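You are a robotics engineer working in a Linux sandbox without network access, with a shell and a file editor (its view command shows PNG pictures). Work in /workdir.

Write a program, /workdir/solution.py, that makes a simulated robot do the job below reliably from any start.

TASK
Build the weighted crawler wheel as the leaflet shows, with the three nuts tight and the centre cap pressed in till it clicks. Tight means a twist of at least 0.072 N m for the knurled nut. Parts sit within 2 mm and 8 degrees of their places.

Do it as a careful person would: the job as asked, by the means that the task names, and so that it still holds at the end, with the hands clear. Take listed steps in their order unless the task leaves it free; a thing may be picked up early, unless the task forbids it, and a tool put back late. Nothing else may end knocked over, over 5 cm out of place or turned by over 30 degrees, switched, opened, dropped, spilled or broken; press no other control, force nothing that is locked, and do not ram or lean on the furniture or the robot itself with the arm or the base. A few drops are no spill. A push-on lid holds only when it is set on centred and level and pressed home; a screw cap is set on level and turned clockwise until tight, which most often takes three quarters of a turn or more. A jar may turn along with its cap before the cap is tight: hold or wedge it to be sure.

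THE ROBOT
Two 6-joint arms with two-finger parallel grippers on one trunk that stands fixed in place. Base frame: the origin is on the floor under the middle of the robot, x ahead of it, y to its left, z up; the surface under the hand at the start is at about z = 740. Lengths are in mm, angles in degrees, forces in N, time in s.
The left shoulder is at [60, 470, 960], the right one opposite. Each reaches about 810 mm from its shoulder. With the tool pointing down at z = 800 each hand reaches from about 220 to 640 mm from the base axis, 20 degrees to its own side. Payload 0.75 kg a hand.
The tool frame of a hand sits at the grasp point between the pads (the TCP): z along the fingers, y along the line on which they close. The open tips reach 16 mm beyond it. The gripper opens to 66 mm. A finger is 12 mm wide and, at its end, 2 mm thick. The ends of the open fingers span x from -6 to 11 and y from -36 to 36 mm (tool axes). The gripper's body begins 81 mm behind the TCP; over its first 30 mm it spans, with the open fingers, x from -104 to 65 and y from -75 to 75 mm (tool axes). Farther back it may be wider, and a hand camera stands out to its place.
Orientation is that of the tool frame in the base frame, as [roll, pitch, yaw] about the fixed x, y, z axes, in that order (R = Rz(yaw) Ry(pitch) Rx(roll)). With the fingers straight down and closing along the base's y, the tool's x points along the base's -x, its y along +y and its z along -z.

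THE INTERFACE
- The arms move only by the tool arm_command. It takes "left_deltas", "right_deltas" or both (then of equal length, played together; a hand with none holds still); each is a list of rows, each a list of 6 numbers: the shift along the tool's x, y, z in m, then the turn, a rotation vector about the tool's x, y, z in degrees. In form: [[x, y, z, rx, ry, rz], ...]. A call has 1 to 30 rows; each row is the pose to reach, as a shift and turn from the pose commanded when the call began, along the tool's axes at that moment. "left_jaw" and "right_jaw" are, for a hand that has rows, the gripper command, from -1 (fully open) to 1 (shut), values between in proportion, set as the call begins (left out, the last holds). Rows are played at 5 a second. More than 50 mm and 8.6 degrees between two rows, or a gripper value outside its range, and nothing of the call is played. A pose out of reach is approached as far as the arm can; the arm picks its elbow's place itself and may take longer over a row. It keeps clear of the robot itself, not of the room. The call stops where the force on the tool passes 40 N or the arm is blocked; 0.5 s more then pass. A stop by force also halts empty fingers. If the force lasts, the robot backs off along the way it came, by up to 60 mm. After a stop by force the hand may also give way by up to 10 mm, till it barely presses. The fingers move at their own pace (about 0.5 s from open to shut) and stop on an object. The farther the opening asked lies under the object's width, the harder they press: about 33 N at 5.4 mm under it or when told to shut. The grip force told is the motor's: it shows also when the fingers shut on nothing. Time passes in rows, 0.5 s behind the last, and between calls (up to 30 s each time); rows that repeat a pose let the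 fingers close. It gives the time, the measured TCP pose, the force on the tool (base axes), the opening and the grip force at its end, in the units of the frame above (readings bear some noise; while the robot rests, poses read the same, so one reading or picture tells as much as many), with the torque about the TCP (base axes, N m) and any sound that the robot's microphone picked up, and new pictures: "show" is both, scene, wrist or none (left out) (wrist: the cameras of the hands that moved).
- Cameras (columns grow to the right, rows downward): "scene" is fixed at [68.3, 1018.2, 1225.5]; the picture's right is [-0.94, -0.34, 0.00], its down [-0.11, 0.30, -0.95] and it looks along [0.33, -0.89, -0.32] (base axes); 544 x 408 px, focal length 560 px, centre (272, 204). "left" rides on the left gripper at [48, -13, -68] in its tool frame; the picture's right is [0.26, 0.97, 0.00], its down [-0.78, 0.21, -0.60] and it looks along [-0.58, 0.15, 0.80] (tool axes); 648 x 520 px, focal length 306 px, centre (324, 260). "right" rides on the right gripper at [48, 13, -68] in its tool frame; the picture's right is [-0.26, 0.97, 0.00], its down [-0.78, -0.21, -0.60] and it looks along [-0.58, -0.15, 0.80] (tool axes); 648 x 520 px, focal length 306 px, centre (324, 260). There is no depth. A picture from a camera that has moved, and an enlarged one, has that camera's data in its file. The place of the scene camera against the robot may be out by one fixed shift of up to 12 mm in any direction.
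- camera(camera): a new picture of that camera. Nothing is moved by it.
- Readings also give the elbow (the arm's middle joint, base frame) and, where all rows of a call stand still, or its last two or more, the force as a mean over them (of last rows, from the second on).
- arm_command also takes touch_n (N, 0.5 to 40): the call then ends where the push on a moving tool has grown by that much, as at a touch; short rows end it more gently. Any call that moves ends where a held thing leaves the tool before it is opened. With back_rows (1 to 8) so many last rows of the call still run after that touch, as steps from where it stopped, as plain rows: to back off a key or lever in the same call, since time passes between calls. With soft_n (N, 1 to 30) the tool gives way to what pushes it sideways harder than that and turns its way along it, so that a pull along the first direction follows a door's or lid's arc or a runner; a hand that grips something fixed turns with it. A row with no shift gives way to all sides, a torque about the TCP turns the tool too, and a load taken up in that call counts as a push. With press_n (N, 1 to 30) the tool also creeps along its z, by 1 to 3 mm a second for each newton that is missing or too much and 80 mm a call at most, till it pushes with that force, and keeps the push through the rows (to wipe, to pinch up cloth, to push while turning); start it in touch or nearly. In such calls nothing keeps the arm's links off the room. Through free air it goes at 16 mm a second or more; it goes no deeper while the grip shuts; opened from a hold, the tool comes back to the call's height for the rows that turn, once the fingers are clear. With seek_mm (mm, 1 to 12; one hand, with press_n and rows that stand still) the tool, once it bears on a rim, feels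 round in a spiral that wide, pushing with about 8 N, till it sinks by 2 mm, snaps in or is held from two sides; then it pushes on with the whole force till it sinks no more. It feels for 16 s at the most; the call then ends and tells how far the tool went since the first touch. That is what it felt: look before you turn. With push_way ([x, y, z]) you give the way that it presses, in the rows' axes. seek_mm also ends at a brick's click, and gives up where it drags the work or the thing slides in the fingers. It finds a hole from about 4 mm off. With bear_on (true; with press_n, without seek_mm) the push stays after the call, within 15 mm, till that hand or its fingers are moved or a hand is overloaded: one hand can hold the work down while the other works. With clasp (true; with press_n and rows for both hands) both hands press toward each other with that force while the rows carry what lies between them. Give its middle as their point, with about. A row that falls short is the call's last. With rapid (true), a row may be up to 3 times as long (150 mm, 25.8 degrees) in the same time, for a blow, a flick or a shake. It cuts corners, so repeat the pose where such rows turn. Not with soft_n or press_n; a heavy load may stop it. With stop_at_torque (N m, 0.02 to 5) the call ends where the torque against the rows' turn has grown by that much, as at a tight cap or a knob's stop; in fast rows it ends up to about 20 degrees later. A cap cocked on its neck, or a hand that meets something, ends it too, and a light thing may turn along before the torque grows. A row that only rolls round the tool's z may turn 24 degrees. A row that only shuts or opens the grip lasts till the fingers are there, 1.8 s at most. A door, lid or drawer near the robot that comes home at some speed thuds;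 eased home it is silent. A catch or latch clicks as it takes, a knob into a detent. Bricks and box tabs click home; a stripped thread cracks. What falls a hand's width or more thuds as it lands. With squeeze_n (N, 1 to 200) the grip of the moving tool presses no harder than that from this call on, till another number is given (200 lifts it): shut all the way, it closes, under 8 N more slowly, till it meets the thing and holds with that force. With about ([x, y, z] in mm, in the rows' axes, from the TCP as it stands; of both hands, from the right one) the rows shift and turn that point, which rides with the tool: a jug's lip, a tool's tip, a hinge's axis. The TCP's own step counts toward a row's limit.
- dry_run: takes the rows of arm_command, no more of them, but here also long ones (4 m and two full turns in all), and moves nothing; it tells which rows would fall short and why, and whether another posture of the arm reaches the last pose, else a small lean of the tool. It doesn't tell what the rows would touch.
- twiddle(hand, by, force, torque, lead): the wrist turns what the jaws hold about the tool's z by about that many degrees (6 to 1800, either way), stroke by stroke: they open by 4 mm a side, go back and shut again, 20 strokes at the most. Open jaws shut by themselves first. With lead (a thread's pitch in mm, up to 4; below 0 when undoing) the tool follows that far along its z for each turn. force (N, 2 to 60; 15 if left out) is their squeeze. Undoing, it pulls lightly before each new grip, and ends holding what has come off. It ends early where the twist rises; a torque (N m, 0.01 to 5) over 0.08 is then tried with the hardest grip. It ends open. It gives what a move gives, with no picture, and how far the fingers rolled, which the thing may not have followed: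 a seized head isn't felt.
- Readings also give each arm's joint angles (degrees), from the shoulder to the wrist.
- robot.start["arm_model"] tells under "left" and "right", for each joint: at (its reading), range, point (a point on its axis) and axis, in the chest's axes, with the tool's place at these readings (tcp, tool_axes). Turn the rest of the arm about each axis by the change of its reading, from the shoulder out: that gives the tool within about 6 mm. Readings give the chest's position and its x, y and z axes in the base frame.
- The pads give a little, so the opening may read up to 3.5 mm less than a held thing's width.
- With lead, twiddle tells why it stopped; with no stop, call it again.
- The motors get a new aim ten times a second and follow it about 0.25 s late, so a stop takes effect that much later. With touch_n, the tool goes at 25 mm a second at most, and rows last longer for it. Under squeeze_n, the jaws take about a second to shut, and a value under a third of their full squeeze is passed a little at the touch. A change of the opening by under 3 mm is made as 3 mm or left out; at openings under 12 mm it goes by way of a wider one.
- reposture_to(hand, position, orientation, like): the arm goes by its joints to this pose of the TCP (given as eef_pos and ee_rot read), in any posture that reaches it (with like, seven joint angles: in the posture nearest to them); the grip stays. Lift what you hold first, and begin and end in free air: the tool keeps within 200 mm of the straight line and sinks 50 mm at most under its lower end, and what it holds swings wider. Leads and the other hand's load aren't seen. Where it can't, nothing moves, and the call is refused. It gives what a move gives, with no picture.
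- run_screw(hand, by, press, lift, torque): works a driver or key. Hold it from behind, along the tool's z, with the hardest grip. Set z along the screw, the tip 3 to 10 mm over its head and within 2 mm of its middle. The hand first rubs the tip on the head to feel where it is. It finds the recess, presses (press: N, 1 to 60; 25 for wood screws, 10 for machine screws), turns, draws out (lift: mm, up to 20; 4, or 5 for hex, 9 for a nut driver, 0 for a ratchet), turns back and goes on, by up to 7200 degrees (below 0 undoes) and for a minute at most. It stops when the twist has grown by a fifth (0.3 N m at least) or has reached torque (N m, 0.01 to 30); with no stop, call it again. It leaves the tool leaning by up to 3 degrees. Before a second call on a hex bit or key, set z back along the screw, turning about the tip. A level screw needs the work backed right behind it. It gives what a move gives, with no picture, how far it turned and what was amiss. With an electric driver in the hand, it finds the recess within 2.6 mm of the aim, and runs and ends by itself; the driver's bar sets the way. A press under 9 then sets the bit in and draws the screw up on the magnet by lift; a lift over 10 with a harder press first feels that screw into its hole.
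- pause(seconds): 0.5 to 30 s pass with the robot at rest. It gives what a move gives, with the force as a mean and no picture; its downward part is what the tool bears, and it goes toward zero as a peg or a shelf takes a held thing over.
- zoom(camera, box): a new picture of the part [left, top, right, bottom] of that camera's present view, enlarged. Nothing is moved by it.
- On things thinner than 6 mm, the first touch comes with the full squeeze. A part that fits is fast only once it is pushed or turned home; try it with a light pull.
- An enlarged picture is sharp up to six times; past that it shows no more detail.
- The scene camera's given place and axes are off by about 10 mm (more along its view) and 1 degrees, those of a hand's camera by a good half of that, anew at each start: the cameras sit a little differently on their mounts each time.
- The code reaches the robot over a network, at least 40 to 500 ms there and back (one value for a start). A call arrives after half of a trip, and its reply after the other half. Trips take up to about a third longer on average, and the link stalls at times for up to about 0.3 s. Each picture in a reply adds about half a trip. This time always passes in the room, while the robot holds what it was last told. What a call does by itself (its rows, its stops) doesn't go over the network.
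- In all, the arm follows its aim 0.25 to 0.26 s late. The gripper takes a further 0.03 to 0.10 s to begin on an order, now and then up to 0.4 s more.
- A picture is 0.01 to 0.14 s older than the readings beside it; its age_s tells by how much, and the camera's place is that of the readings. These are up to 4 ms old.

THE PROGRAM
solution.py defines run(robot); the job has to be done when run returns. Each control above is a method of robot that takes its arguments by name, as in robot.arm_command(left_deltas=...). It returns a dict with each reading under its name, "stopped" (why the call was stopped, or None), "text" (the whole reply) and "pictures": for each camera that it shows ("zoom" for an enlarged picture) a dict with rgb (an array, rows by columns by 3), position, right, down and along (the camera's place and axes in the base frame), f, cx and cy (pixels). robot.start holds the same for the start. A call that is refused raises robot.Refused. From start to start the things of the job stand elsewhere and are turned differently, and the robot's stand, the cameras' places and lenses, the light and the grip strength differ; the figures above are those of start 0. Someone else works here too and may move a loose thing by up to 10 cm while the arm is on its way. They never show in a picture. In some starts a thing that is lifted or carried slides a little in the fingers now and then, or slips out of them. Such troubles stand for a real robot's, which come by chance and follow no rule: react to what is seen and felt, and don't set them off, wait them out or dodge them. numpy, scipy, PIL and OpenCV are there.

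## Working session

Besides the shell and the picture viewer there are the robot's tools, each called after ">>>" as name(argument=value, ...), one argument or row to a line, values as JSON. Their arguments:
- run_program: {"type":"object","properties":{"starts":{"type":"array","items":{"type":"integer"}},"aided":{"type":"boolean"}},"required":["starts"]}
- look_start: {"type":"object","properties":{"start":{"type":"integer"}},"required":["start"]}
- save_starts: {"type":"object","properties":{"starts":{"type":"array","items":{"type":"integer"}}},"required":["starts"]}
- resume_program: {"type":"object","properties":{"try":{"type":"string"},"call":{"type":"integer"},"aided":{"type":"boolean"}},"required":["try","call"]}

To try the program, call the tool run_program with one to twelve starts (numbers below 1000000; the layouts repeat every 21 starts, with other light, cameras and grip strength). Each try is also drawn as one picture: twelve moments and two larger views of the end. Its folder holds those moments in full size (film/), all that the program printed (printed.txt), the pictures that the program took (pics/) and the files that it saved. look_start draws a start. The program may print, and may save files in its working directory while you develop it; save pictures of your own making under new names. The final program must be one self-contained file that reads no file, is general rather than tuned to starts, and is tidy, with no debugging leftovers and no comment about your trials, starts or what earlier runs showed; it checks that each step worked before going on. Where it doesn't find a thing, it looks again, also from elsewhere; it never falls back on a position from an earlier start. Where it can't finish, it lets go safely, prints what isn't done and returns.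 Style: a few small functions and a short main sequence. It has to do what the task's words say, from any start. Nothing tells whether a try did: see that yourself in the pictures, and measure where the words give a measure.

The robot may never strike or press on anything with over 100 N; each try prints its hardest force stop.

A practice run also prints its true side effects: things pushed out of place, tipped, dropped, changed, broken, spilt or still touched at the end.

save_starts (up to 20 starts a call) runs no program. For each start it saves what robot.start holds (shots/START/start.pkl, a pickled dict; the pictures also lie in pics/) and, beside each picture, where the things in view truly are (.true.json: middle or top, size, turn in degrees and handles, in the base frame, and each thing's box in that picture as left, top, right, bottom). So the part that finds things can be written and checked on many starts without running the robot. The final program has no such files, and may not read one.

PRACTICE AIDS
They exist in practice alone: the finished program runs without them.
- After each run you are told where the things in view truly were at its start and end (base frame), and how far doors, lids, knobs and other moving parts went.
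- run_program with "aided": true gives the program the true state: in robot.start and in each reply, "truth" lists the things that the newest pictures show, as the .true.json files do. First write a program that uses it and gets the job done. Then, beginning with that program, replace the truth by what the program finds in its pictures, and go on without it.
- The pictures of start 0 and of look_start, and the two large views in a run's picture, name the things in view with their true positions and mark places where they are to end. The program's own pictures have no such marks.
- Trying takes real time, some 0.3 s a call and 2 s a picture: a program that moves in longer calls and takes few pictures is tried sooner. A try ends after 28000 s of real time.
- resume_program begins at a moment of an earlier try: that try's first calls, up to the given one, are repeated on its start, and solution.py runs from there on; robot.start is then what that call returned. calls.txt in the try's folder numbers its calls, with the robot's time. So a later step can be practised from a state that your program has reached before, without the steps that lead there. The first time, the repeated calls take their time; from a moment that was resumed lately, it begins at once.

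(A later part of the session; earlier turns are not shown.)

```bash
cd /workdir && cat src/e_survey.py src/f_handle.py
```

```text
# ---------------------------------------------------------------- finding the parts

LOOKOUTS = np.array([(x, y, TABLE) for y, way in ((-130, -1), (-410, 1), (410, -1), (130, 1))
                     for x in (270, 400, 530, 670)[::way]])


def look_at(cell, arm, point):
    """Turn the camera on a point of the bench, past the fingers and from as steeply as the arm can manage."""
    tilt, spin, distance = grid(range(-10, 50, 5), range(-60, 61, 15), (300, 340, 380))
    aims = shift(carry(arm.mount, np.outer(distance, (0, -.37, .93))))
    poses = pointing(arm.side, point, tilt, 0, spin) @ inv(aims)
    cost = abs(tilt) + abs(distance - 340) / 6 + abs(spin - 50 * np.sin(2 * cell.setbacks)) / 3
    travel(cell, arm, poses[np.argmin(cost + 100 * np.maximum(0, 5 - slack(arm.joints(poses))))], opening=66)


def tones(rgb):
    """Redness, yellowness and lightness."""
    return np.log(np.float32(rgb) + 8) @ np.array([[1, 0, 0], [-1, 1, 1], [0, -1, 0]], np.float32)


def flatten(view):
    """The picture's tones on the bench's map, against those of the wood, which the arm keeps; and what it covers."""
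    spots = np.dstack([*(np.indices(CELLS) * PITCH + CORNER[:, None, None]), np.full(CELLS, BOARD)])
    rays = origin(view.camera) - spots
    seen = (rays[..., 2] > .6 * norm(rays, axis=2)) & (spots[..., 0] > STAND_FRONT + 15)
    seen[seen] = ~view.hides(spots[seen], 3)
    flat = cv2.warpPerspective(tones(view.rgb), view.plane(spots[0, 0], PITCH)[:, (1, 0, 2)], CELLS[::-1],
                               flags=cv2.INTER_LINEAR | cv2.WARP_INVERSE_MAP)
    light = flat[seen & (flat[..., 2] > np.percentile(flat[seen, 2], 90) - .5)]
    warmth = light[:, 0] + light[:, 1]
    view.arm.wood = np.median(light[abs(warmth - np.percentile(warmth, 88)) < .1], 0)
    return flat - view.arm.wood, seen


def opened(mask, margin):
    """A mask without what is thinner than twice the margin."""
    return grown(1 - grown(np.uint8(mask == 0), margin), margin)


def closed(mask, margin):
    return 1 - opened(mask == 0, margin)


def colours(view):
    """Which squares of the bench's map show which colour in a picture; the leaflet and all behind it is paper."""
    flat, seen = flatten(view)
    red, yellow, light = np.moveaxis(flat, -1, 0)
    neutral = np.hypot(red + .1, yellow + .2) < .1
    paper = opened(seen & neutral & (light > -.6), 6)
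    paper[:(BACK - CORNER[0]) // PITCH] = 0
    paper = grown(closed(np.maximum.accumulate(paper), 50), 2) > 0
    masks = {'board': np.hypot(red + .38, yellow + .32) < .14,
             'wood': (abs(red) < .12) & (abs(yellow) < .17) & ~neutral,
             'red': (red > .7) & (yellow < .1), 'blue': yellow < -.52, 'grey': neutral & (light > -.7),
             'brass': (yellow - red / 2 > .16) & (red < .36),
             'dark': (light < -.65) & (abs(red + .1) < .2) & (abs(yellow + .1) < .3)}
    masks['steel'] = masks['dark'] | neutral & (light < -.2)
    gaudy = closed(seen & (masks['blue'] | masks['brass'] & (light > -.4)), 4)
    _, labels, stats, _ = cv2.connectedComponentsWithStats(gaudy)
    leads = grown(np.uint8((stats[labels, 2:4].max(-1) * PITCH > 70) & (labels > 0)), 4)
    wood = opened(seen & (light > -.5) & (masks['board'] | masks['wood']), 8)
    bench = (footprint(np.argwhere(wood) * PITCH + CORNER) > leads) & seen & ~paper
    return {'seen': seen, 'paper': paper & seen, **{name: mask & bench for name, mask in masks.items()}}


def along_ray(view, points, z):
    """Where the camera's rays through the points meet a level."""
    eye = origin(view.camera)
    return eye + (points - eye) * (z - eye[2]) / (points[..., 2:] - eye[2])


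def blobs(cell, view, masks, kind):
    """The middles of the patches that could be a part of this kind, and are no known part."""
    known = np.zeros(CELLS, np.uint8)
    for shape, T in cell.things():
        known |= footprint(along_ray(view, carry(T, shape.skin), BOARD))
    mask = opened(closed(masks[kind.colour], 2 if kind.small else 4) > grown(known, 6), 2)
    _, labels, stats, centres = cv2.connectedComponentsWithStats(mask)
    cut = set(labels[grown(np.uint8(~masks['seen']), 2) > 0]) if kind.small else ()
    for k, (*_, width, height, area) in enumerate(stats * (1, 1, PITCH, PITCH, PITCH**2)):
        sized = kind.area[0] < area < kind.area[1] and max(width, height) < 4 * kind.shape.radius + 40
        if k and k not in cut and sized:
            yield along_ray(view, np.r_[centres[k, ::-1] * PITCH + CORNER, BOARD], 743 + min(kind.shape.height, 24) / 2)


def chart(cell, pictures):
    """Enter the boards, the holders on them and the leaflet into the bench's map."""
    votes = {name: sum(np.int32(masks[name]) for masks in pictures) for name in pictures[0]}
    boards = np.zeros(CELLS, np.uint8)
    painted = opened(votes['board'] > votes['wood'], 4)
    for outline in cv2.findContours(painted, cv2.RETR_EXTERNAL, cv2.CHAIN_APPROX_NONE)[0]:
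        if cv2.contourArea(outline) * PITCH**2 > 3000:
            cv2.fillConvexPoly(boards, np.int32(cv2.boxPoints(cv2.minAreaRect(outline)).round()), 1)
    holders = opened((votes['wood'] > votes['board']) > grown(1 - boards, 8), 2)
    behind = np.cumsum(np.maximum.accumulate(opened(2 * votes['paper'] > votes['seen'], 8)), 0) * PITCH
    heights = [grown(boards, 2) * BOARD, holders * (BOARD + 9), TABLE + LEAFLET_SLOPE * np.minimum(behind, 200)]
    cell.ground = np.float32(np.max([cell.ground, *heights], 0))


def upright(T, shape):
    """The pose with its lean taken out, about the shape's middle."""
    return shift(origin(T @ shift(shape.middle))) @ rz(heading(T[:, 0])) @ shift(-shape.middle)


def rested(kind, T):
    """A measured pose put into the form that the grips are laid out for."""
    if kind.reversible and lean(T) > 120:
        T = kind.turned_over(T)
    if lean(T) < (18 if kind.small else 2):
        return upright(T, kind.shape)
    return T @ rz(heading(T[2, :2])) if kind.small and not kind.repeat else T


def guesses(kind, middle, usual):
    """The usual ways, or the less usual ones, in which a part may rest with its middle at a point."""
    turns = rz(np.arange(0, kind.repeat or 1, 10))
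    if kind.small:
        yaw, pitch = grid(range(0, 180 if kind.reversible else 360, 15), [90] if usual else [25, 50, 70, 110, 135, 160])
        turns = np.concatenate([turns @ ry(0 if usual else 180), rz(yaw) @ ry(pitch) @ rz(30)])
    elif not usual:
        turns = (turn(polar(14, ALL_ROUND[::3]))[:, None] @ turns).reshape(-1, 4, 4)
    return shift(middle) @ turns @ shift(-kind.shape.middle)


def frame_width(shape):
    """How many mm a picture must span to show the whole shape."""
    return 2.4 * np.hypot(shape.radius, shape.height / 2) + 12


def steely(view, T):
    """Tells whether the picture is the colour of steel where a nut at T would be."""
    hull = cv2.convexHull(np.int32(view.project(carry(T, NUT.skin))))
    inside = cv2.fillConvexPoly(np.uint8(0 * view.rgb[..., 0]), hull, 1)
    return inside.any() and norm((np.median(tones(view.rgb[inside > 0]), 0) - view.arm.wood)[:2] - (-.06, -.16)) < .125


def unstriped(view, point):
    """The picture with little left of a nut but its outline and its ends, since its knurls pass for edges."""
    size = 2 * int(1.25 * view.f / norm(point - origin(view.camera))) + 1
    dull = cv2.morphologyEx(view.rgb, cv2.MORPH_OPEN, cv2.getStructuringElement(cv2.MORPH_ELLIPSE, (size, size)))
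    warmth = np.clip(70 + 2 * (view.rgb + 8.) @ (1, 0, -np.exp(view.arm.wood[:2].sum() - .3)), 0, 255)
    return np.dstack([warmth, warmth, dull.mean(2)])


def observe(arm, part, reach=14, bar=.55):
    """Measure how a loose part rests; tells whether it was seen with a score over the bar."""
    middle = np.maximum(part.middle, (-np.inf, -np.inf, TABLE + 3))
    view = snap(arm, middle, frame_width(part.shape) + 1.5 * reach)
    T, score = locate(view, part.shape, guesses(part.kind, middle, True), reach, RESTING)
    if .3 < score < .7:
        other, rival = locate(view, part.shape, guesses(part.kind, middle, False), reach, RESTING)
        T, score = (other, rival) if rival > max(score + .05, .7 * part.kind.small) else (T, score)
    if part.kind is NUTS and score < .82 and not steely(view, T):
        score = -score
    elif part.kind is NUTS and 45 < lean(T) < 135:
        view.rgb = unstriped(view, middle)
        T, score = locate(view, NUT, guesses(NUTS, middle, True), reach, RESTING)
    dbg('   observe', part.kind.name, arm.side, 0., score if score > bar else -abs(score), origin(T @ shift(part.shape.middle)), origin(T @ shift(part.shape.middle)) - part.middle, lean(T), nearest_truth(part.kind, T)); show(view, [(part.shape, T)])
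    if score > bar:
        part.pose, part.score = rested(part.kind, T), score
    return score > bar


def nearest_arm(cell, point):
    return min(cell.arms, key=lambda arm: norm(point - SHOULDER[arm.side]))


def search(cell, point, kinds, bar=.69):
    """Look at a point of the bench and enter the new parts of these kinds that show there; gives the colours seen."""
    arm = nearest_arm(cell, point)
    look_at(cell, arm, point)
    view = snap(arm)
    masks = colours(view)
    for kind in kinds:
        for middle in blobs(cell, view, masks, kind):
            part = Part(kind, shift(middle - kind.shape.middle))
            if observe(arm, part, 12 + kind.shape.radius / 2, bar if kind.small else .55) and not cell.has_twin(part):
                cell.loose.append(part)
    return masks


def survey(cell):
    """Look over the whole bench for the parts and for what stands in the way."""
    chart(cell, [search(cell, point, BY_SIZE) for point in LOOKOUTS])


def find(cell, kind):
    """The most clearly seen loose part of a kind. If none is known, search, beginning where a part was last missed."""
    for bar in .69, .6:
        for point in [None, *sorted(LOOKOUTS, key=lambda point: norm(point - cell.missed))]:
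            if point is not None:
                search(cell, point, [kind], bar)
            known = [part for part in cell.loose if part.kind is kind]
            if known:
                return max(known, key=lambda part: part.score)
        cell.setbacks += 1
    raise Trouble(f'no {kind.name} is to be seen')


def learn_arms(cell):
    """Learn how each camera sits on its hand, find the barrel, and learn the joints' errors from it."""
    cell.barrel, cell.sightings, cell.places = None, [], []
    for arm in cell.arms:
        arm.error = np.zeros(12)
        arm.posture(arm.joints(stance(arm, 14, 290 + 15 * cell.setbacks)))
        arm.parked = True
        if find_mount(arm) < .6:
            raise Trouble(f'the {arm.side} camera does not see its fingers well')
    cell.barrel, cell.loose = find(cell, BARRELS), []
    cell.barrel.pose = shift((*cell.barrel.middle[:2], TABLE))
    for arm in sorted(cell.arms, key=lambda arm: arm.parked):
        study_barrel(cell, arm, (90, 130, 170), 5)


# ---------------------------------------------------------------- picking up and putting down

def intrusion(heights, tools, opening, margin):
    """How deep the hand would dip into the things on the bench, if they were wider by the margin."""
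    skin = hand_skin(opening)
    points = carry(tools, skin)
    needed = np.where(skin[:, 2] < -45, lookup(grown(heights, margin + 10), points) + 5,
                      lookup(grown(heights, margin), points))
    return (needed + .4 - points[..., 2]).max(-1, initial=0)


def gape(kind):
    """The opening at which the fingers go round a part."""
    return min(66, kind.width + (9 if kind.small else 14))


def strain(q):
    """A cost for joints near their limits or far from an easy posture."""
    return 3 * np.maximum(0, 5 - slack(q)) + .03 * abs(q[..., 5]) + .05 * abs(q[..., 3])


def open_spots(heights, arm, radius):
    """Points of the bare table, away from the site and at an easy reach, with room for a part."""
    x, y = grid(range(260, 520, 12), range(-468, 469, 12))
    spots = np.c_[x, y, 0 * x + TABLE]
    unease = abs(norm((spots - SHOULDER[arm.side])[:, :2], axis=1) - 450)
    for margin in (25, 8):
        free = ((lookup(grown(heights, radius + margin), spots) < TABLE + 1) & (unease < 140) & (abs(y) < 490 - radius)
                & (norm((spots - SITE)[:, :2], axis=1) > 85 + margin + radius))
        if free.any():
            break
    return spots[free][np.argsort(unease[free])[:200]]


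def choose_grip(cell, part, whim, inertia=.03):
    """The best arm and the number of the best grip for a part as it rests.

    `whim` stirs the choice, and `inertia` is the cost of moving the joints."""
    kind, options = part.kind, []
    skin = carry(part.pose, part.shape.skin)
    floor = skin[:, 2].min()
    heights = cell.relief(without=part)
    cramped = {arm: len(open_spots(heights, arm, part.shape.radius)) < 5 for arm in cell.arms}
    heights = heights - max(0, lookup(cell.ground, skin).min() - floor)
    heights = np.where(heights > floor + 3.5, heights, floor).astype(np.float32)
    for arm, pose in product(cell.arms, [part.pose] + [kind.turned_over(part.pose)] * (kind.reversible and kind.small)):
        tools = pose @ kind.grips
        q = arm.joints(tools)
        fit = np.flatnonzero((tools[:, 2, 2] < -.55) & (abs(tools[:, 2, 1]) < .3) & (slack(q) > 0)
                             & (slack(arm.joints(up(45) @ tools)) > 0))
        cost = (kind.costs[fit] + strain(q[fit]) + 40 * abs(tools[fit, 2, 1]) + inertia * norm(q[fit] - arm.q, axis=1)
                + 150 * intrusion(heights, tools[fit], gape(kind), 2)
                + 3 * intrusion(heights, tools[fit], gape(kind), 6)
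                + 8 * np.sin(np.radians(q[fit, 5] + 137 * whim)) * bool(whim) + 50 * cramped[arm])
        options += [(cost[k], arm, fit[k], pose) for k in np.argsort(cost)[:1] if cost[k] < 700]
    if not options:
        part.score -= .2
        raise Trouble(f'the {kind.name} cannot be reached where it lies')
    cost, arm, number, part.pose = min(options, key=lambda option: option[0])
    dbg('grip for', kind.name, arm.side, cost, 'direct', kind.direct[number], 'tilt', lean(part.pose @ kind.grips[number] @ ry(180)), arm.joints(part.pose @ kind.grips[number]))
    return arm, number


def hover(cell, part):
    """Bring a hand over a part and measure it from there; gives the arm and the number of the grip to use."""
    misses = 0
    arm, number = choose_grip(cell, part, cell.setbacks)
    for look in range(6):
        travel(cell, arm, part.pose @ part.kind.grips[number], opening=max(gape(part.kind), 44))
        seen, looker = observe(arm, part), arm
        misses += not seen
        if misses > 1:
            break
        arm, number = choose_grip(cell, part, cell.setbacks + misses, .03 + .1 * look * seen)
        change = inv(arm.pose) @ part.pose @ part.kind.grips[number]
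        if seen and arm is looker and lean(change) < 11 and norm(rotvec(change)) < 35:
            return arm, number
        if seen and arm is looker and look > 2:
            travel(cell, arm, part.pose @ part.kind.grips[number])
            return arm, number
    cell.lose(part)
    raise Trouble(f'the {part.kind.name} is not where it was')


def check_grip(arm):
    """Measure how the part sits in the fingers; tells whether it was seen there."""
    holds(arm)
    part = arm.load
    view = snap(arm, origin(arm.pose @ part.grip @ shift(part.shape.middle)), frame_width(part.shape))
    view.tool, view.camera, view.load = np.eye(4), arm.mount, None
    swung = nudge(np.outer((0, -8, 8), (0, 0, 0, 0, 1, 0)), TIP) @ part.grip
    doubt = np.array([5, .4 if part.kind.small else 3, 3, 1.5, 15, 2 if part.kind.small else 10])
    grip, score = max((refine([(view, part.shape)], T, doubt, prior=part.grip)
                       for T in [part.grip] + candidates(view, part.shape, swung, 6)), key=lambda fit: fit[1])
    dbg('   grip', score, arm.opening, origin(grip), origin(grip) - origin(part.grip), rotvec(grip @ inv(part.grip))); show(view, [(part.shape, grip)])
    if score > .35:
        part.grip = grip
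    return score > .35


def gripping(arm, kind):
    return -5 < arm.opening - kind.width < 3


def holds(arm):
    if not gripping(arm, arm.load.kind):
        raise Trouble(f'the {arm.load.kind.name} is not in the fingers')


def pick(cell, part):
    """Take a loose part; gives the arm and whether its grip will do for fitting the part."""
    arm, number = hover(cell, part)
    tool = part.pose @ part.kind.grips[number]
    arm.line(raised(cell, arm, tool), up(14) @ tool, opening=gape(part.kind))
    descend(arm, tool)
    arm.jaws(0, rows=4)
    part.grip = inv(arm.pose) @ part.pose
    part.grip[1, 3] -= origin(inv(arm.pose) @ tool)[1]
    arm.load, arm.snapped = part, False
    dbg('   shut', arm.opening)
    holds(arm)
    arm.line(up(5) @ arm.pose, up(12) @ arm.pose, raised(cell, arm, up(13) @ arm.pose))
    holds(arm)
    return arm, part.kind.direct[number]


def let_go(cell, arm, gap):
    """Open the fingers by that much more than the part's width, and rise."""
    part, arm.load = arm.load, None
    part.pose = arm.pose @ part.grip
    arm.jaws(min(66, part.kind.width + gap), squeeze_n=200)
    dbg('   opened', arm.opening)
    arm.line(up(5) @ arm.pose, up(12) @ arm.pose, raised(cell, arm, up(30) @ arm.pose))


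def grip_yaw(part):
    """The turn about the part's axis at which the fingers hold it."""
    return heading(inv(part.grip)[:, 1]) - 90


def choose_place(cell, arm, spots=None):
    """Where to put the held part: upright if the grip allows, else lying so that a slanted grip can stand it up next,
    else back where it came from."""
    part, heights = arm.load, cell.relief(without=arm.load)
    spots = open_spots(heights, arm, part.shape.radius) if spots is None else spots
    number, yaw, spin = grid(range(len(spots)), ALL_ROUND, (0, 180)).reshape(3, -1)
    places = shift(spots[number.astype(int)]) @ rz(yaw)
    lying = up(part.kind.width / 2) @ ry(-90) @ shift(-part.shape.middle)
    for rest in (np.eye(4), ry(5), lying)[:1 + 2 * part.kind.small]:
        poses = places @ rest @ rz(spin - grip_yaw(part))
        tools = [poses @ inv(part.grip)]
        if rest is lying:
            tools.append(places @ up(5) @ ry(135) @ shift(-TIP))
        cost = .1 * norm(arm.joints(tools[0]) - arm.q, axis=1) + sum(strain(arm.joints(T)) for T in tools)
        if part.kind is BARRELS:  # a stud that points away from the robot would leave no good hold for its nut
            cost += 3 * abs(heading(poses[:, :, 0]) % 120 - 67)
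        least = np.min([slack(arm.joints(up(height) @ T)) for T in tools for height in (0, 60)], 0)
        fit = np.flatnonzero(least > 1 + 5 * (rest is lying))
        fit = fit[np.argsort(cost[fit])[:600]]
        fit = fit[sum(intrusion(heights, up(1.5) @ T[fit], gape(part.kind), 6) for T in tools) == 0]
        if len(fit):
            return poses[fit[0]]
    return part.pose


def put_down(cell, arm, spots=None):
    part, pose = arm.load, choose_place(cell, arm, spots)
    dbg('put', origin(pose), lean(pose), arm.joints(pose @ inv(part.grip)))
    travel(cell, arm, pose @ inv(part.grip))
    check_grip(arm)
    arm.line(*up(np.array([14, 8, 4, 2, 0, -2])) @ pose @ inv(part.grip))
    dbg('   down', origin(arm.pose @ part.grip) - origin(pose))
    let_go(cell, arm, 7)
    part.pose = rested(part.kind, part.pose)


def fetch(cell, kind):
    """Get a part into a hand in a grip that will do for fitting it, by way of the table if need be."""
    part = find(cell, kind)
    for _ in range(5):
        arm, direct = pick(cell, part)
        if direct:
            return arm
        put_down(cell, arm)
    raise Trouble(f'the {kind.name} could not be got into a good grip')


def free_hand(cell, arm):
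    """Put down what a hand still holds, or look below it for what it has lost."""
    if arm.load and gripping(arm, arm.load.kind):
        put_down(cell, arm)
    elif arm.load:
        look_below(cell, arm)


def look_below(cell, arm):
    """Look for a part that has slipped out of the fingers."""
    part, arm.load = arm.load, None
    below = origin(arm.pose @ part.grip @ shift(part.shape.middle))
    below[2] = lookup(cell.relief(without=part), below) + min(part.shape.radius, part.shape.height / 2)
    part.pose = shift(below - part.shape.middle)
    rise(cell, arm)
    arm.line(up(40) @ arm.pose, opening=66)
    if part is not cell.barrel and (not observe(arm, part, 35) or cell.has_twin(part)):
        cell.lose(part)
```

```bash
cd /workdir && cat src/g_build.py src/h_nuts.py src/i_main.py
```

```text
# ---------------------------------------------------------------- building the wheel

SITE = np.array([335, 0, TABLE])
GAP = 4.5  # how much wider than a part the fingers open among the studs


def astray(cell):
    """Tells whether the barrel is off the site, or turned so that a stud points away from the robot."""
    return norm((cell.barrel.middle - SITE)[:2]) > 25 or abs(heading(cell.barrel.pose[:, 0]) % 120 - 67) > 18


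def bring_barrel(cell):
    """Carry the barrel to where both hands reach it pointing straight down."""
    for part in cell.loose:
        if norm((part.middle - SITE)[:2]) < part.shape.radius + 75:
            put_down(cell, pick(cell, part)[0])
    arm, _ = pick(cell, cell.barrel)
    put_down(cell, arm, SITE[None])
    for arm in (arm, cell.arms[arm is cell.arms[0]]):
        study_barrel(cell, arm, (70, 100, 140), 4)


def vantage(cell, arm, T):
    """A pose beside T from which the camera sees much of the wheel past the fingers and their load."""
    points = carry(cell.barrel.pose, cell.guide().edges(np.array([0, 1, 150]))[:, :3])

    def worth(step):
        q = arm.joints(T @ shift(step))
        return min(.8, 1 - View(arm, q).hides(points).mean()) - norm(step) / 400 - (slack(q) < 0)

    return T @ shift(max(block(range(-60, 31, 10), range(-90, 91, 15), [0]), key=worth))


def levelled(T):
    """The pose set flat on the table."""
    return shift((*origin(T)[:2], TABLE)) @ rz(heading(T[:, 0]))


def sight_wheel(cell, arm, reach):
    """Measure the wheel's place, which may be off by `reach`; gives the picture if the wheel was seen within that."""
    guide, turns = cell.guide(), np.arange(-21, 22, 7) if reach < 10 else np.arange(-56, 60, 7)
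    view = snap(arm, origin(cell.barrel.pose @ up(guide.height - 15)), 74 + 2 * reach)
    prior = levelled(cell.barrel.pose)
    T, score = locate(view, guide, prior @ rz(turns), reach, UPRIGHT)
    dbg('   wheel', reach, score, origin(T), lean(T), origin(T) - origin(cell.barrel.pose), rotvec(T @ inv(cell.barrel.pose))); show(view, [(guide, T)])
    if score > .5 and norm(origin(T - prior)[:2]) < reach:
        cell.barrel.pose = T
        return view
    return None


def check_wheel(cell, arm):
    """Measure the wheel's place from close by, with a wider search if it has been moved; gives the picture."""
    view = sight_wheel(cell, arm, 7) or sight_wheel(cell, arm, 45) and sight_wheel(cell, arm, 7)
    if not view:
        raise Trouble('the wheel is not where it was')
    return view


def find_wheel(cell):
    """Look for the wheel from high above."""
    arm = nearest_arm(cell, cell.barrel.middle)
    look_at(cell, arm, cell.barrel.middle)
    if not (sight_wheel(cell, arm, 30) or sight_wheel(cell, arm, 120)):
        raise Trouble('the wheel is not to be seen')


def choose_seat(cell, arm, place):
    """The held part's pose in the barrel's frame, at no height, with the turn that suits the arm best
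    and keeps the opening fingers off the studs and nuts."""
    part, kind = arm.load, arm.load.kind
    seats = shift(place) @ rz(np.arange(0, 360, kind.repeat or 15) - (0 if kind.repeat else grip_yaw(part)))
    q = arm.joints(tool_at(cell, arm, seats, kind.entry))
    if slack(q).max() < -1:
        raise Trouble('the wheel is out of reach')
    tall = (6.5, RING_TOP + 11) if kind is CAPS else (2, STUD_TIP)
    tops = np.vstack([arc(*tall, stud)[:, :3] for stud in STUDS])
    room = off_fingers(carry(part.grip @ inv(seats @ up(kind.entry - (kind.depth or 6))), tops), kind.width + GAP)
    cost = abs(q[:, 5] + 150) if kind is NUTS else strain(q) - 10 * np.minimum(room, 4)
    return seats[np.argmin(cost + 1000 * (slack(q) < -1))]


def line_up(cell, arm, place):
    """Measure the held part against the wheel from above its place; gives its seat."""
    seat = choose_seat(cell, arm, place)
    travel(cell, arm, vantage(cell, arm, raised(cell, arm, tool_at(cell, arm, seat, STUD_TIP))))
    if not check_grip(arm):
        raise Trouble(f'the {arm.load.kind.name} does not sit well in the fingers')
    check_wheel(cell, arm)
    return seat


def tool_at(cell, arm, seat, height):
    return cell.barrel.pose @ seat @ up(height) @ inv(arm.load.grip)


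def foot(cell, arm, seat):
    """Where the held part's foot is, seen from its seat."""
    return origin(inv(cell.barrel.pose @ seat) @ arm.pose @ arm.load.grip)


def peck(cell, arm, seat):
    """Lower the held part gently at its place until it goes in; tells whether it did."""
    kind = arm.load.kind
    arm.line(*tool_at(cell, arm, seat, np.array([STUD_TIP + 12, kind.entry + 9, kind.entry + 4])))
    lead = -.3 * foot(cell, arm, seat) * (1, 1, 0)
    dbg('   over', foot(cell, arm, seat))
    for tries in range(6):
        heights = kind.entry + np.array([4] * 2 * bool(tries) + [3, 2, .5, -1, -3, -4.5])
        arm.line(*tool_at(cell, arm, seat @ shift(lead + polar(.6 * (tries > 1), 137 * tries)), heights))
        off = foot(cell, arm, seat)
        dbg('   peck', off, arm.robot.last[arm.side + '_ft_force'])
        if off[2] < kind.entry - 2.3 if kind is not NUTS else norm(off[:2]) < 1.3:
            return True
        lead -= .35 * np.clip(off, -2, 2) * (1, 1, 0)
    return False


def insert(cell, arm, place):
    """Line the held part up with its place and lower it in."""
    kind = arm.load.kind
    for _ in range(3):
        seat = line_up(cell, arm, place)
        if peck(cell, arm, seat):
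            if kind.depth:
                arm.line(up(kind.entry - kind.depth - foot(cell, arm, seat)[2]) @ arm.pose, speed=3)
                dbg('   deep', foot(cell, arm, seat))
            return holds(arm)
    raise Trouble(f'the {kind.name} does not go into its place')


def over(cell, arm, spot, height, roll=0):
    """The tool straight over a spot of the wheel, with its fingertips at a height and its last joint at `roll`."""
    return pointing(arm.side, carry(cell.barrel.pose, [spot + (0, 0, height)])[0], spin=roll) @ shift(-TIP)


def push_home(cell, arm, kind):
    """Push down, between the studs, on a part that may have stuck on them."""
    cell.barrel.pose = levelled(cell.barrel.pose)
    for spot in -STUDS:
        top = over(cell, arm, spot, kind.rest + kind.shape.height)
        travel(cell, arm, top, opening=0)
        arm.line(*up(np.array([18, -3, 20])) @ top, speed=4)


def in_sight(cell, arm, kind, rest):
    """Tells whether the camera sees a part at its rest on the wheel."""
    edges, top = cell.guide(Shape([crown(kind.shape, rest)])), rest @ up(kind.shape.height)
    view = check_wheel(cell, arm)
    pose, score = refine([(view, edges)], cell.barrel.pose, np.array([2., 2, 2, 1, 1, 1]))
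    seen, due = origin(inv(view.camera) @ np.array([pose, cell.barrel.pose]) @ top)
    miss = norm(seen * due[2] / seen[2] - due)
    dbg('   sits', kind.name, score, miss, cell.barrel.pose[2, 3], lean(cell.barrel.pose), nearest_truth(kind, cell.barrel.pose @ rest)); show(view, [(edges, pose)])
    return score > .45 and miss < 1.6 and cell.barrel.pose[2, 3] < TABLE + 4


def sits(cell, arm, kind, place):
    """Enter a part as fitted if it shows in its place, from here or from elsewhere; tells whether it does."""
    rest = shift(place) @ up(kind.rest)
    cell.fitted.append((kind, rest))
    for T in [arm.pose] + viewpoints(cell, arm, origin(cell.barrel.pose @ rest @ up(kind.shape.height)), (60,), 3):
        with suppress(Trouble):
            travel(cell, arm, T, opening=66)
            if in_sight(cell, arm, kind, rest):
                dbg('   SITS', kind.name, True)
                return True
    cell.fitted.pop()
    return False


# ---------------------------------------------------------------- the nuts and the cap

TWIST, LEAST_TWIST = .12, .09  # N m: well over the 0.072 asked for, as the arm feels a twist only roughly
THREAD = .7
ROLLS = np.arange(-160, 151, 10)
HAND_BOXES = np.array([(-7, 12, 20, 16), (-14, 16, 29, 0), (-21, 21, 39, -20), (-25, 21, 44, -37),
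                       (-46, 52, 92, -67), (24, 79, 42, -47), (-124, -18, 48, -89)])


def start_thread(arm):
    """Give the held nut its first third of a turn, gently."""
    arm.jaws(0, squeeze_n=10)
    arm.wind(120, 8.3)


def stroke(cell, arm, stud, first, by, step, twist=TWIST):
    """Grip the last nut afresh and turn it; gives how far the hand turned, and whether the twist stopped it.

    The hand bears down a little, or the nut would lift the wheel off the bench."""
    descend(arm, over(cell, arm, stud, RING_TOP + 5.5, first))
    try:
        arm.bear(6, wait=4, opening=0)
        start = arm.q[5]
        stopped = gripping(arm, NUTS) and arm.wind(by, step, stop_at_torque=twist)
        turned, gripped = arm.q[5] - start, gripping(arm, NUTS)
        dbg('   stroke', step, stopped, turned, arm.opening, origin(inv(cell.barrel.pose @ shift(stud)) @ arm.pose @ shift(TIP)), arm.robot.last[arm.side + '_ft_force'], arm.robot.last[arm.side + '_gripper_force'])
    finally:
        arm.line(*[arm.pose] * 3, up(12) @ arm.pose, opening=24)
    if arm.unsure:
        arm.aim = arm.q - sag(arm.q)
    arm.roll(first)
    if not gripped:
        raise Trouble('the fingers have lost hold of a nut')
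    cell.fitted[-1] = NUTS, shift((*stud[:2], max(RING_TOP, cell.fitted[-1][1][2, 3] - THREAD * turned / 360)))
    return turned, stopped


def clearance(points):
    """How far points, in a tool's frame, keep from that hand, a margin round its body and the space behind it."""
    x, y, z = np.moveaxis(points[..., None, :], -1, 0)
    back, front, side, low = HAND_BOXES.T
    gaps = np.maximum(0, [np.maximum(back - x, x - front), abs(y) - side, z - low])
    return norm(gaps, axis=0).min((-1, -2))


def withdrawn(tool):
    return up(25) @ tool @ up(-50)


def holding_poses(cell, stud):
    """Ways to lay the shut fingertips on the ring across from a stud."""
    aside, yaw, tilt, spin = grid((-20, -10, 0, 10, 20), range(-75, 76, 15), (56, 64, 68, 72), range(-180, 180, 15))
    spots = carry(cell.barrel.pose, polar(24, heading(-stud) + aside, RING_TOP))
    tools = shift(spots) @ rz(heading(origin(cell.barrel.pose) - spots) + yaw) @ ry(180 - tilt) @ rz(spin) @ shift(-TIP)
    dip = spots[:, 2] - carry(tools, hand_skin(0)[:-len(BODY_SKIN)])[..., 2].min(1)
    tools = up(dip) @ tools
    tall = cell.relief() * (cell.relief() > cell.barrel.pose[2, 3] + RING_TOP + 3)
    return tools[(dip < 5) & (intrusion(cell.relief(without=cell.barrel), up(-8) @ tools, 0, 4) == 0)
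                 & (intrusion(tall, up(-1) @ tools, 0, 2) == 0)]


def plan_hold(cell, stud):
    """Which hand can hold the wheel and at what pose, and which can turn the nut by 90 degrees and from what roll."""
    tools, plans = holding_poses(cell, stud), []
    for holder, turner in (cell.arms, cell.arms[::-1]):
        q = holder.joints(tools)
        fit = (slack(q) > 0) & (slack(holder.joints(withdrawn(tools))) > 0)
        turning = over(cell, turner, stud, RING_TOP + 5, ROLLS)
        for tool, cost in zip(tools[fit], strain(q[fit]) / 3):
            room = sliding_window_view(clearance(carry(inv(turning) @ tool, hand_skin(0))), 10).min(1)
            if room.max() > 3 and slack(turner.joints(turning)).max() > -1:
                plans.append((room.max() - cost, holder, tool, turner, ROLLS[np.argmax(room)]))
    return max(plans, key=lambda option: option[0])[1:] if plans else None


def run_down(cell, stud):
    """Spin the last nut down to a little short of the ring; gives the plan for holding the wheel.

    As long as there is no such plan, the nut is turned on, so that it takes the wheel along."""
    arm = nearest_arm(cell, carry(cell.barrel.pose, [stud])[0])
    for count in range(24):
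        high = cell.fitted[-1][1][2, 3] > RING_TOP + .3
        hold = not high and plan_hold(cell, stud)
        if hold:
            return hold
        if not count:
            travel(cell, arm, over(cell, arm, stud, STUD_TIP + 14, -125), opening=24)
        check_wheel(cell, arm); dbg('   TRUTH', wheel_truth())
        stroke(cell, arm, stud, -125, *((245, 8.3) if high else (55, 4, 1)))
    raise Trouble('a nut does not run down its stud')


def press_down(arm):
    """Press on what lies under the fingertips until the arm reads about 15 N."""
    for force in (7, 10, 13, 16):
        reading = arm.bear(force)[arm.side + '_ft_force'][2]
        dbg('   press', force, reading, origin(arm.pose @ shift(TIP)))
        if reading > 14:
            return


def turn_tight(cell, holder, arm, stud, first):
    """Turn the last nut by slow strokes till it resists with the twist asked, and soon again in a fresh grip.

    The late strokes ask for less, as weak fingers slip round the nut."""
    stopped = False
    for count, twist in enumerate(np.interp(range(16), (4, 9), (TWIST, LEAST_TWIST))):
        if stopped or not count:
            press_down(holder)
        sight_wheel(cell, arm, 7); dbg('   TRUTH', wheel_truth())
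        before, (turned, stopped) = stopped, stroke(cell, arm, stud, first, 92, 3, float(twist))
        if before and stopped and turned < 50:
            print(f'A nut is tight: it resists {twist:.3f} N m.')
            return
    raise Trouble('a nut is not tight yet')


def tighten(cell, stud):
    """Run the last nut down, and make it tight while the other hand keeps the wheel from turning along."""
    holder, hold, arm, first = run_down(cell, stud)
    travel(cell, holder, withdrawn(hold), opening=0)
    holder.line(*up(np.array([25, 10, 5, 2, 0, -2])) @ hold)
    arm.parked = False
    above = raised(cell, arm, over(cell, arm, stud, STUD_TIP + 14, first))
    away = shift(polar(120, heading(SHOULDER[arm.side] - origin(above))))
    try:
        swing(cell, arm, away @ above, opening=24)
        arm.line(above)
        check_wheel(cell, arm)
        turn_tight(cell, holder, arm, stud, first)
        dbg('   TIGHT', bool(sight_wheel(cell, arm, 7))); dbg('   TRUTH', wheel_truth())
    finally:
        arm.line(raised(cell, arm, arm.pose), away @ raised(cell, arm, arm.pose))
        holder.line(up(12) @ holder.pose, withdrawn(hold))
    cell.fitted[-1] = NUTS, shift(stud) @ up(RING_TOP)


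def click_home(arm):
    """Press the held cap in, harder each time, till it clicks."""
    for force in (6, 10, 14, 18, 23):
        if not arm.snapped:
            arm.bear(force)
            dbg('   click', force, arm.robot.last[arm.side + '_ft_force'], origin(arm.pose @ arm.load.grip))
    arm.line(arm.pose)
    if not arm.snapped:
        raise Trouble('the cap does not click')


# ---------------------------------------------------------------- the job

def fit_part(cell, kind, place):
    """Fetch a part, put it into its place on the wheel and see that it sits there."""
    if astray(cell) and all(fitted in (HUBS, SLUGS) for fitted, _ in cell.fitted):
        bring_barrel(cell)
    arm = fetch(cell, kind)
    part = arm.load
    try:
        insert(cell, arm, place)
        if kind is NUTS:
            start_thread(arm)
        if kind is CAPS:
            click_home(arm)
        cell.lose(part)
        let_go(cell, arm, 12 if kind is FACES else GAP)
    except Trouble:  # a part that is gone from the fingers may still have slid into its place
        dbg('!!!! TROUBLE in insert', traceback.format_exc())
        free_hand(cell, arm)
        if part in cell.loose or kind is CAPS and not arm.snapped:
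            raise
    seated = sits(cell, arm, kind, place)
    if not seated and kind in (FACES, RINGS):
        push_home(cell, arm, kind)
        seated = sits(cell, arm, kind, place)
    if not seated:
        raise Trouble(f'the {kind.name} does not sit in its place')


def recover(cell):
    """After a setback, empty the hands and make sure of the wheel's place."""
    for arm in cell.arms:
        free_hand(cell, arm)
    if len({s[0] for s in cell.sightings}) == 2:
        find_wheel(cell)


def attempt(cell, name, step, *arguments):
    """Do a step, with up to five more tries; tells whether it was done."""
    for tries in range(6):
        try:
            if tries:
                recover(cell)
            step(cell, *arguments)
            return True
        except FAULTS as fault:
            dbg('!!!! TROUBLE', fault, traceback.format_exc())
            print(f'Could not {name}: {fault}.')
            cell.setbacks += 1
    return False


def plan():
    """The steps in the leaflet's order, each as its name, its function and the function's arguments."""
    steps = [('learn the arms', learn_arms), ('find the parts', survey), ('set the barrel up', bring_barrel)]
    for kind in HUBS, SLUGS, FACES, TYRES, RINGS, NUTS, CAPS:
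        for place in kind.places:
            steps.append((f'fit a {kind.name}', fit_part, kind, place))
            if kind is NUTS:
                steps.append(('tighten a nut', tighten, place))
    return steps


def stand_clear(cell):
    """Put down whatever is still held, and take both hands away from the work."""
    for arm, action in product(cell.arms, (free_hand, park)):
        with suppress(*FAULTS):
            action(cell, arm)


def run(robot):
    cell, steps = Cell(robot), plan()
    while steps and attempt(cell, *steps[0]):
        steps.pop(0)
    stand_clear(cell)
    print('Not done: ' + '; '.join(step[0] for step in steps) if steps else 'The wheel is built.')
```

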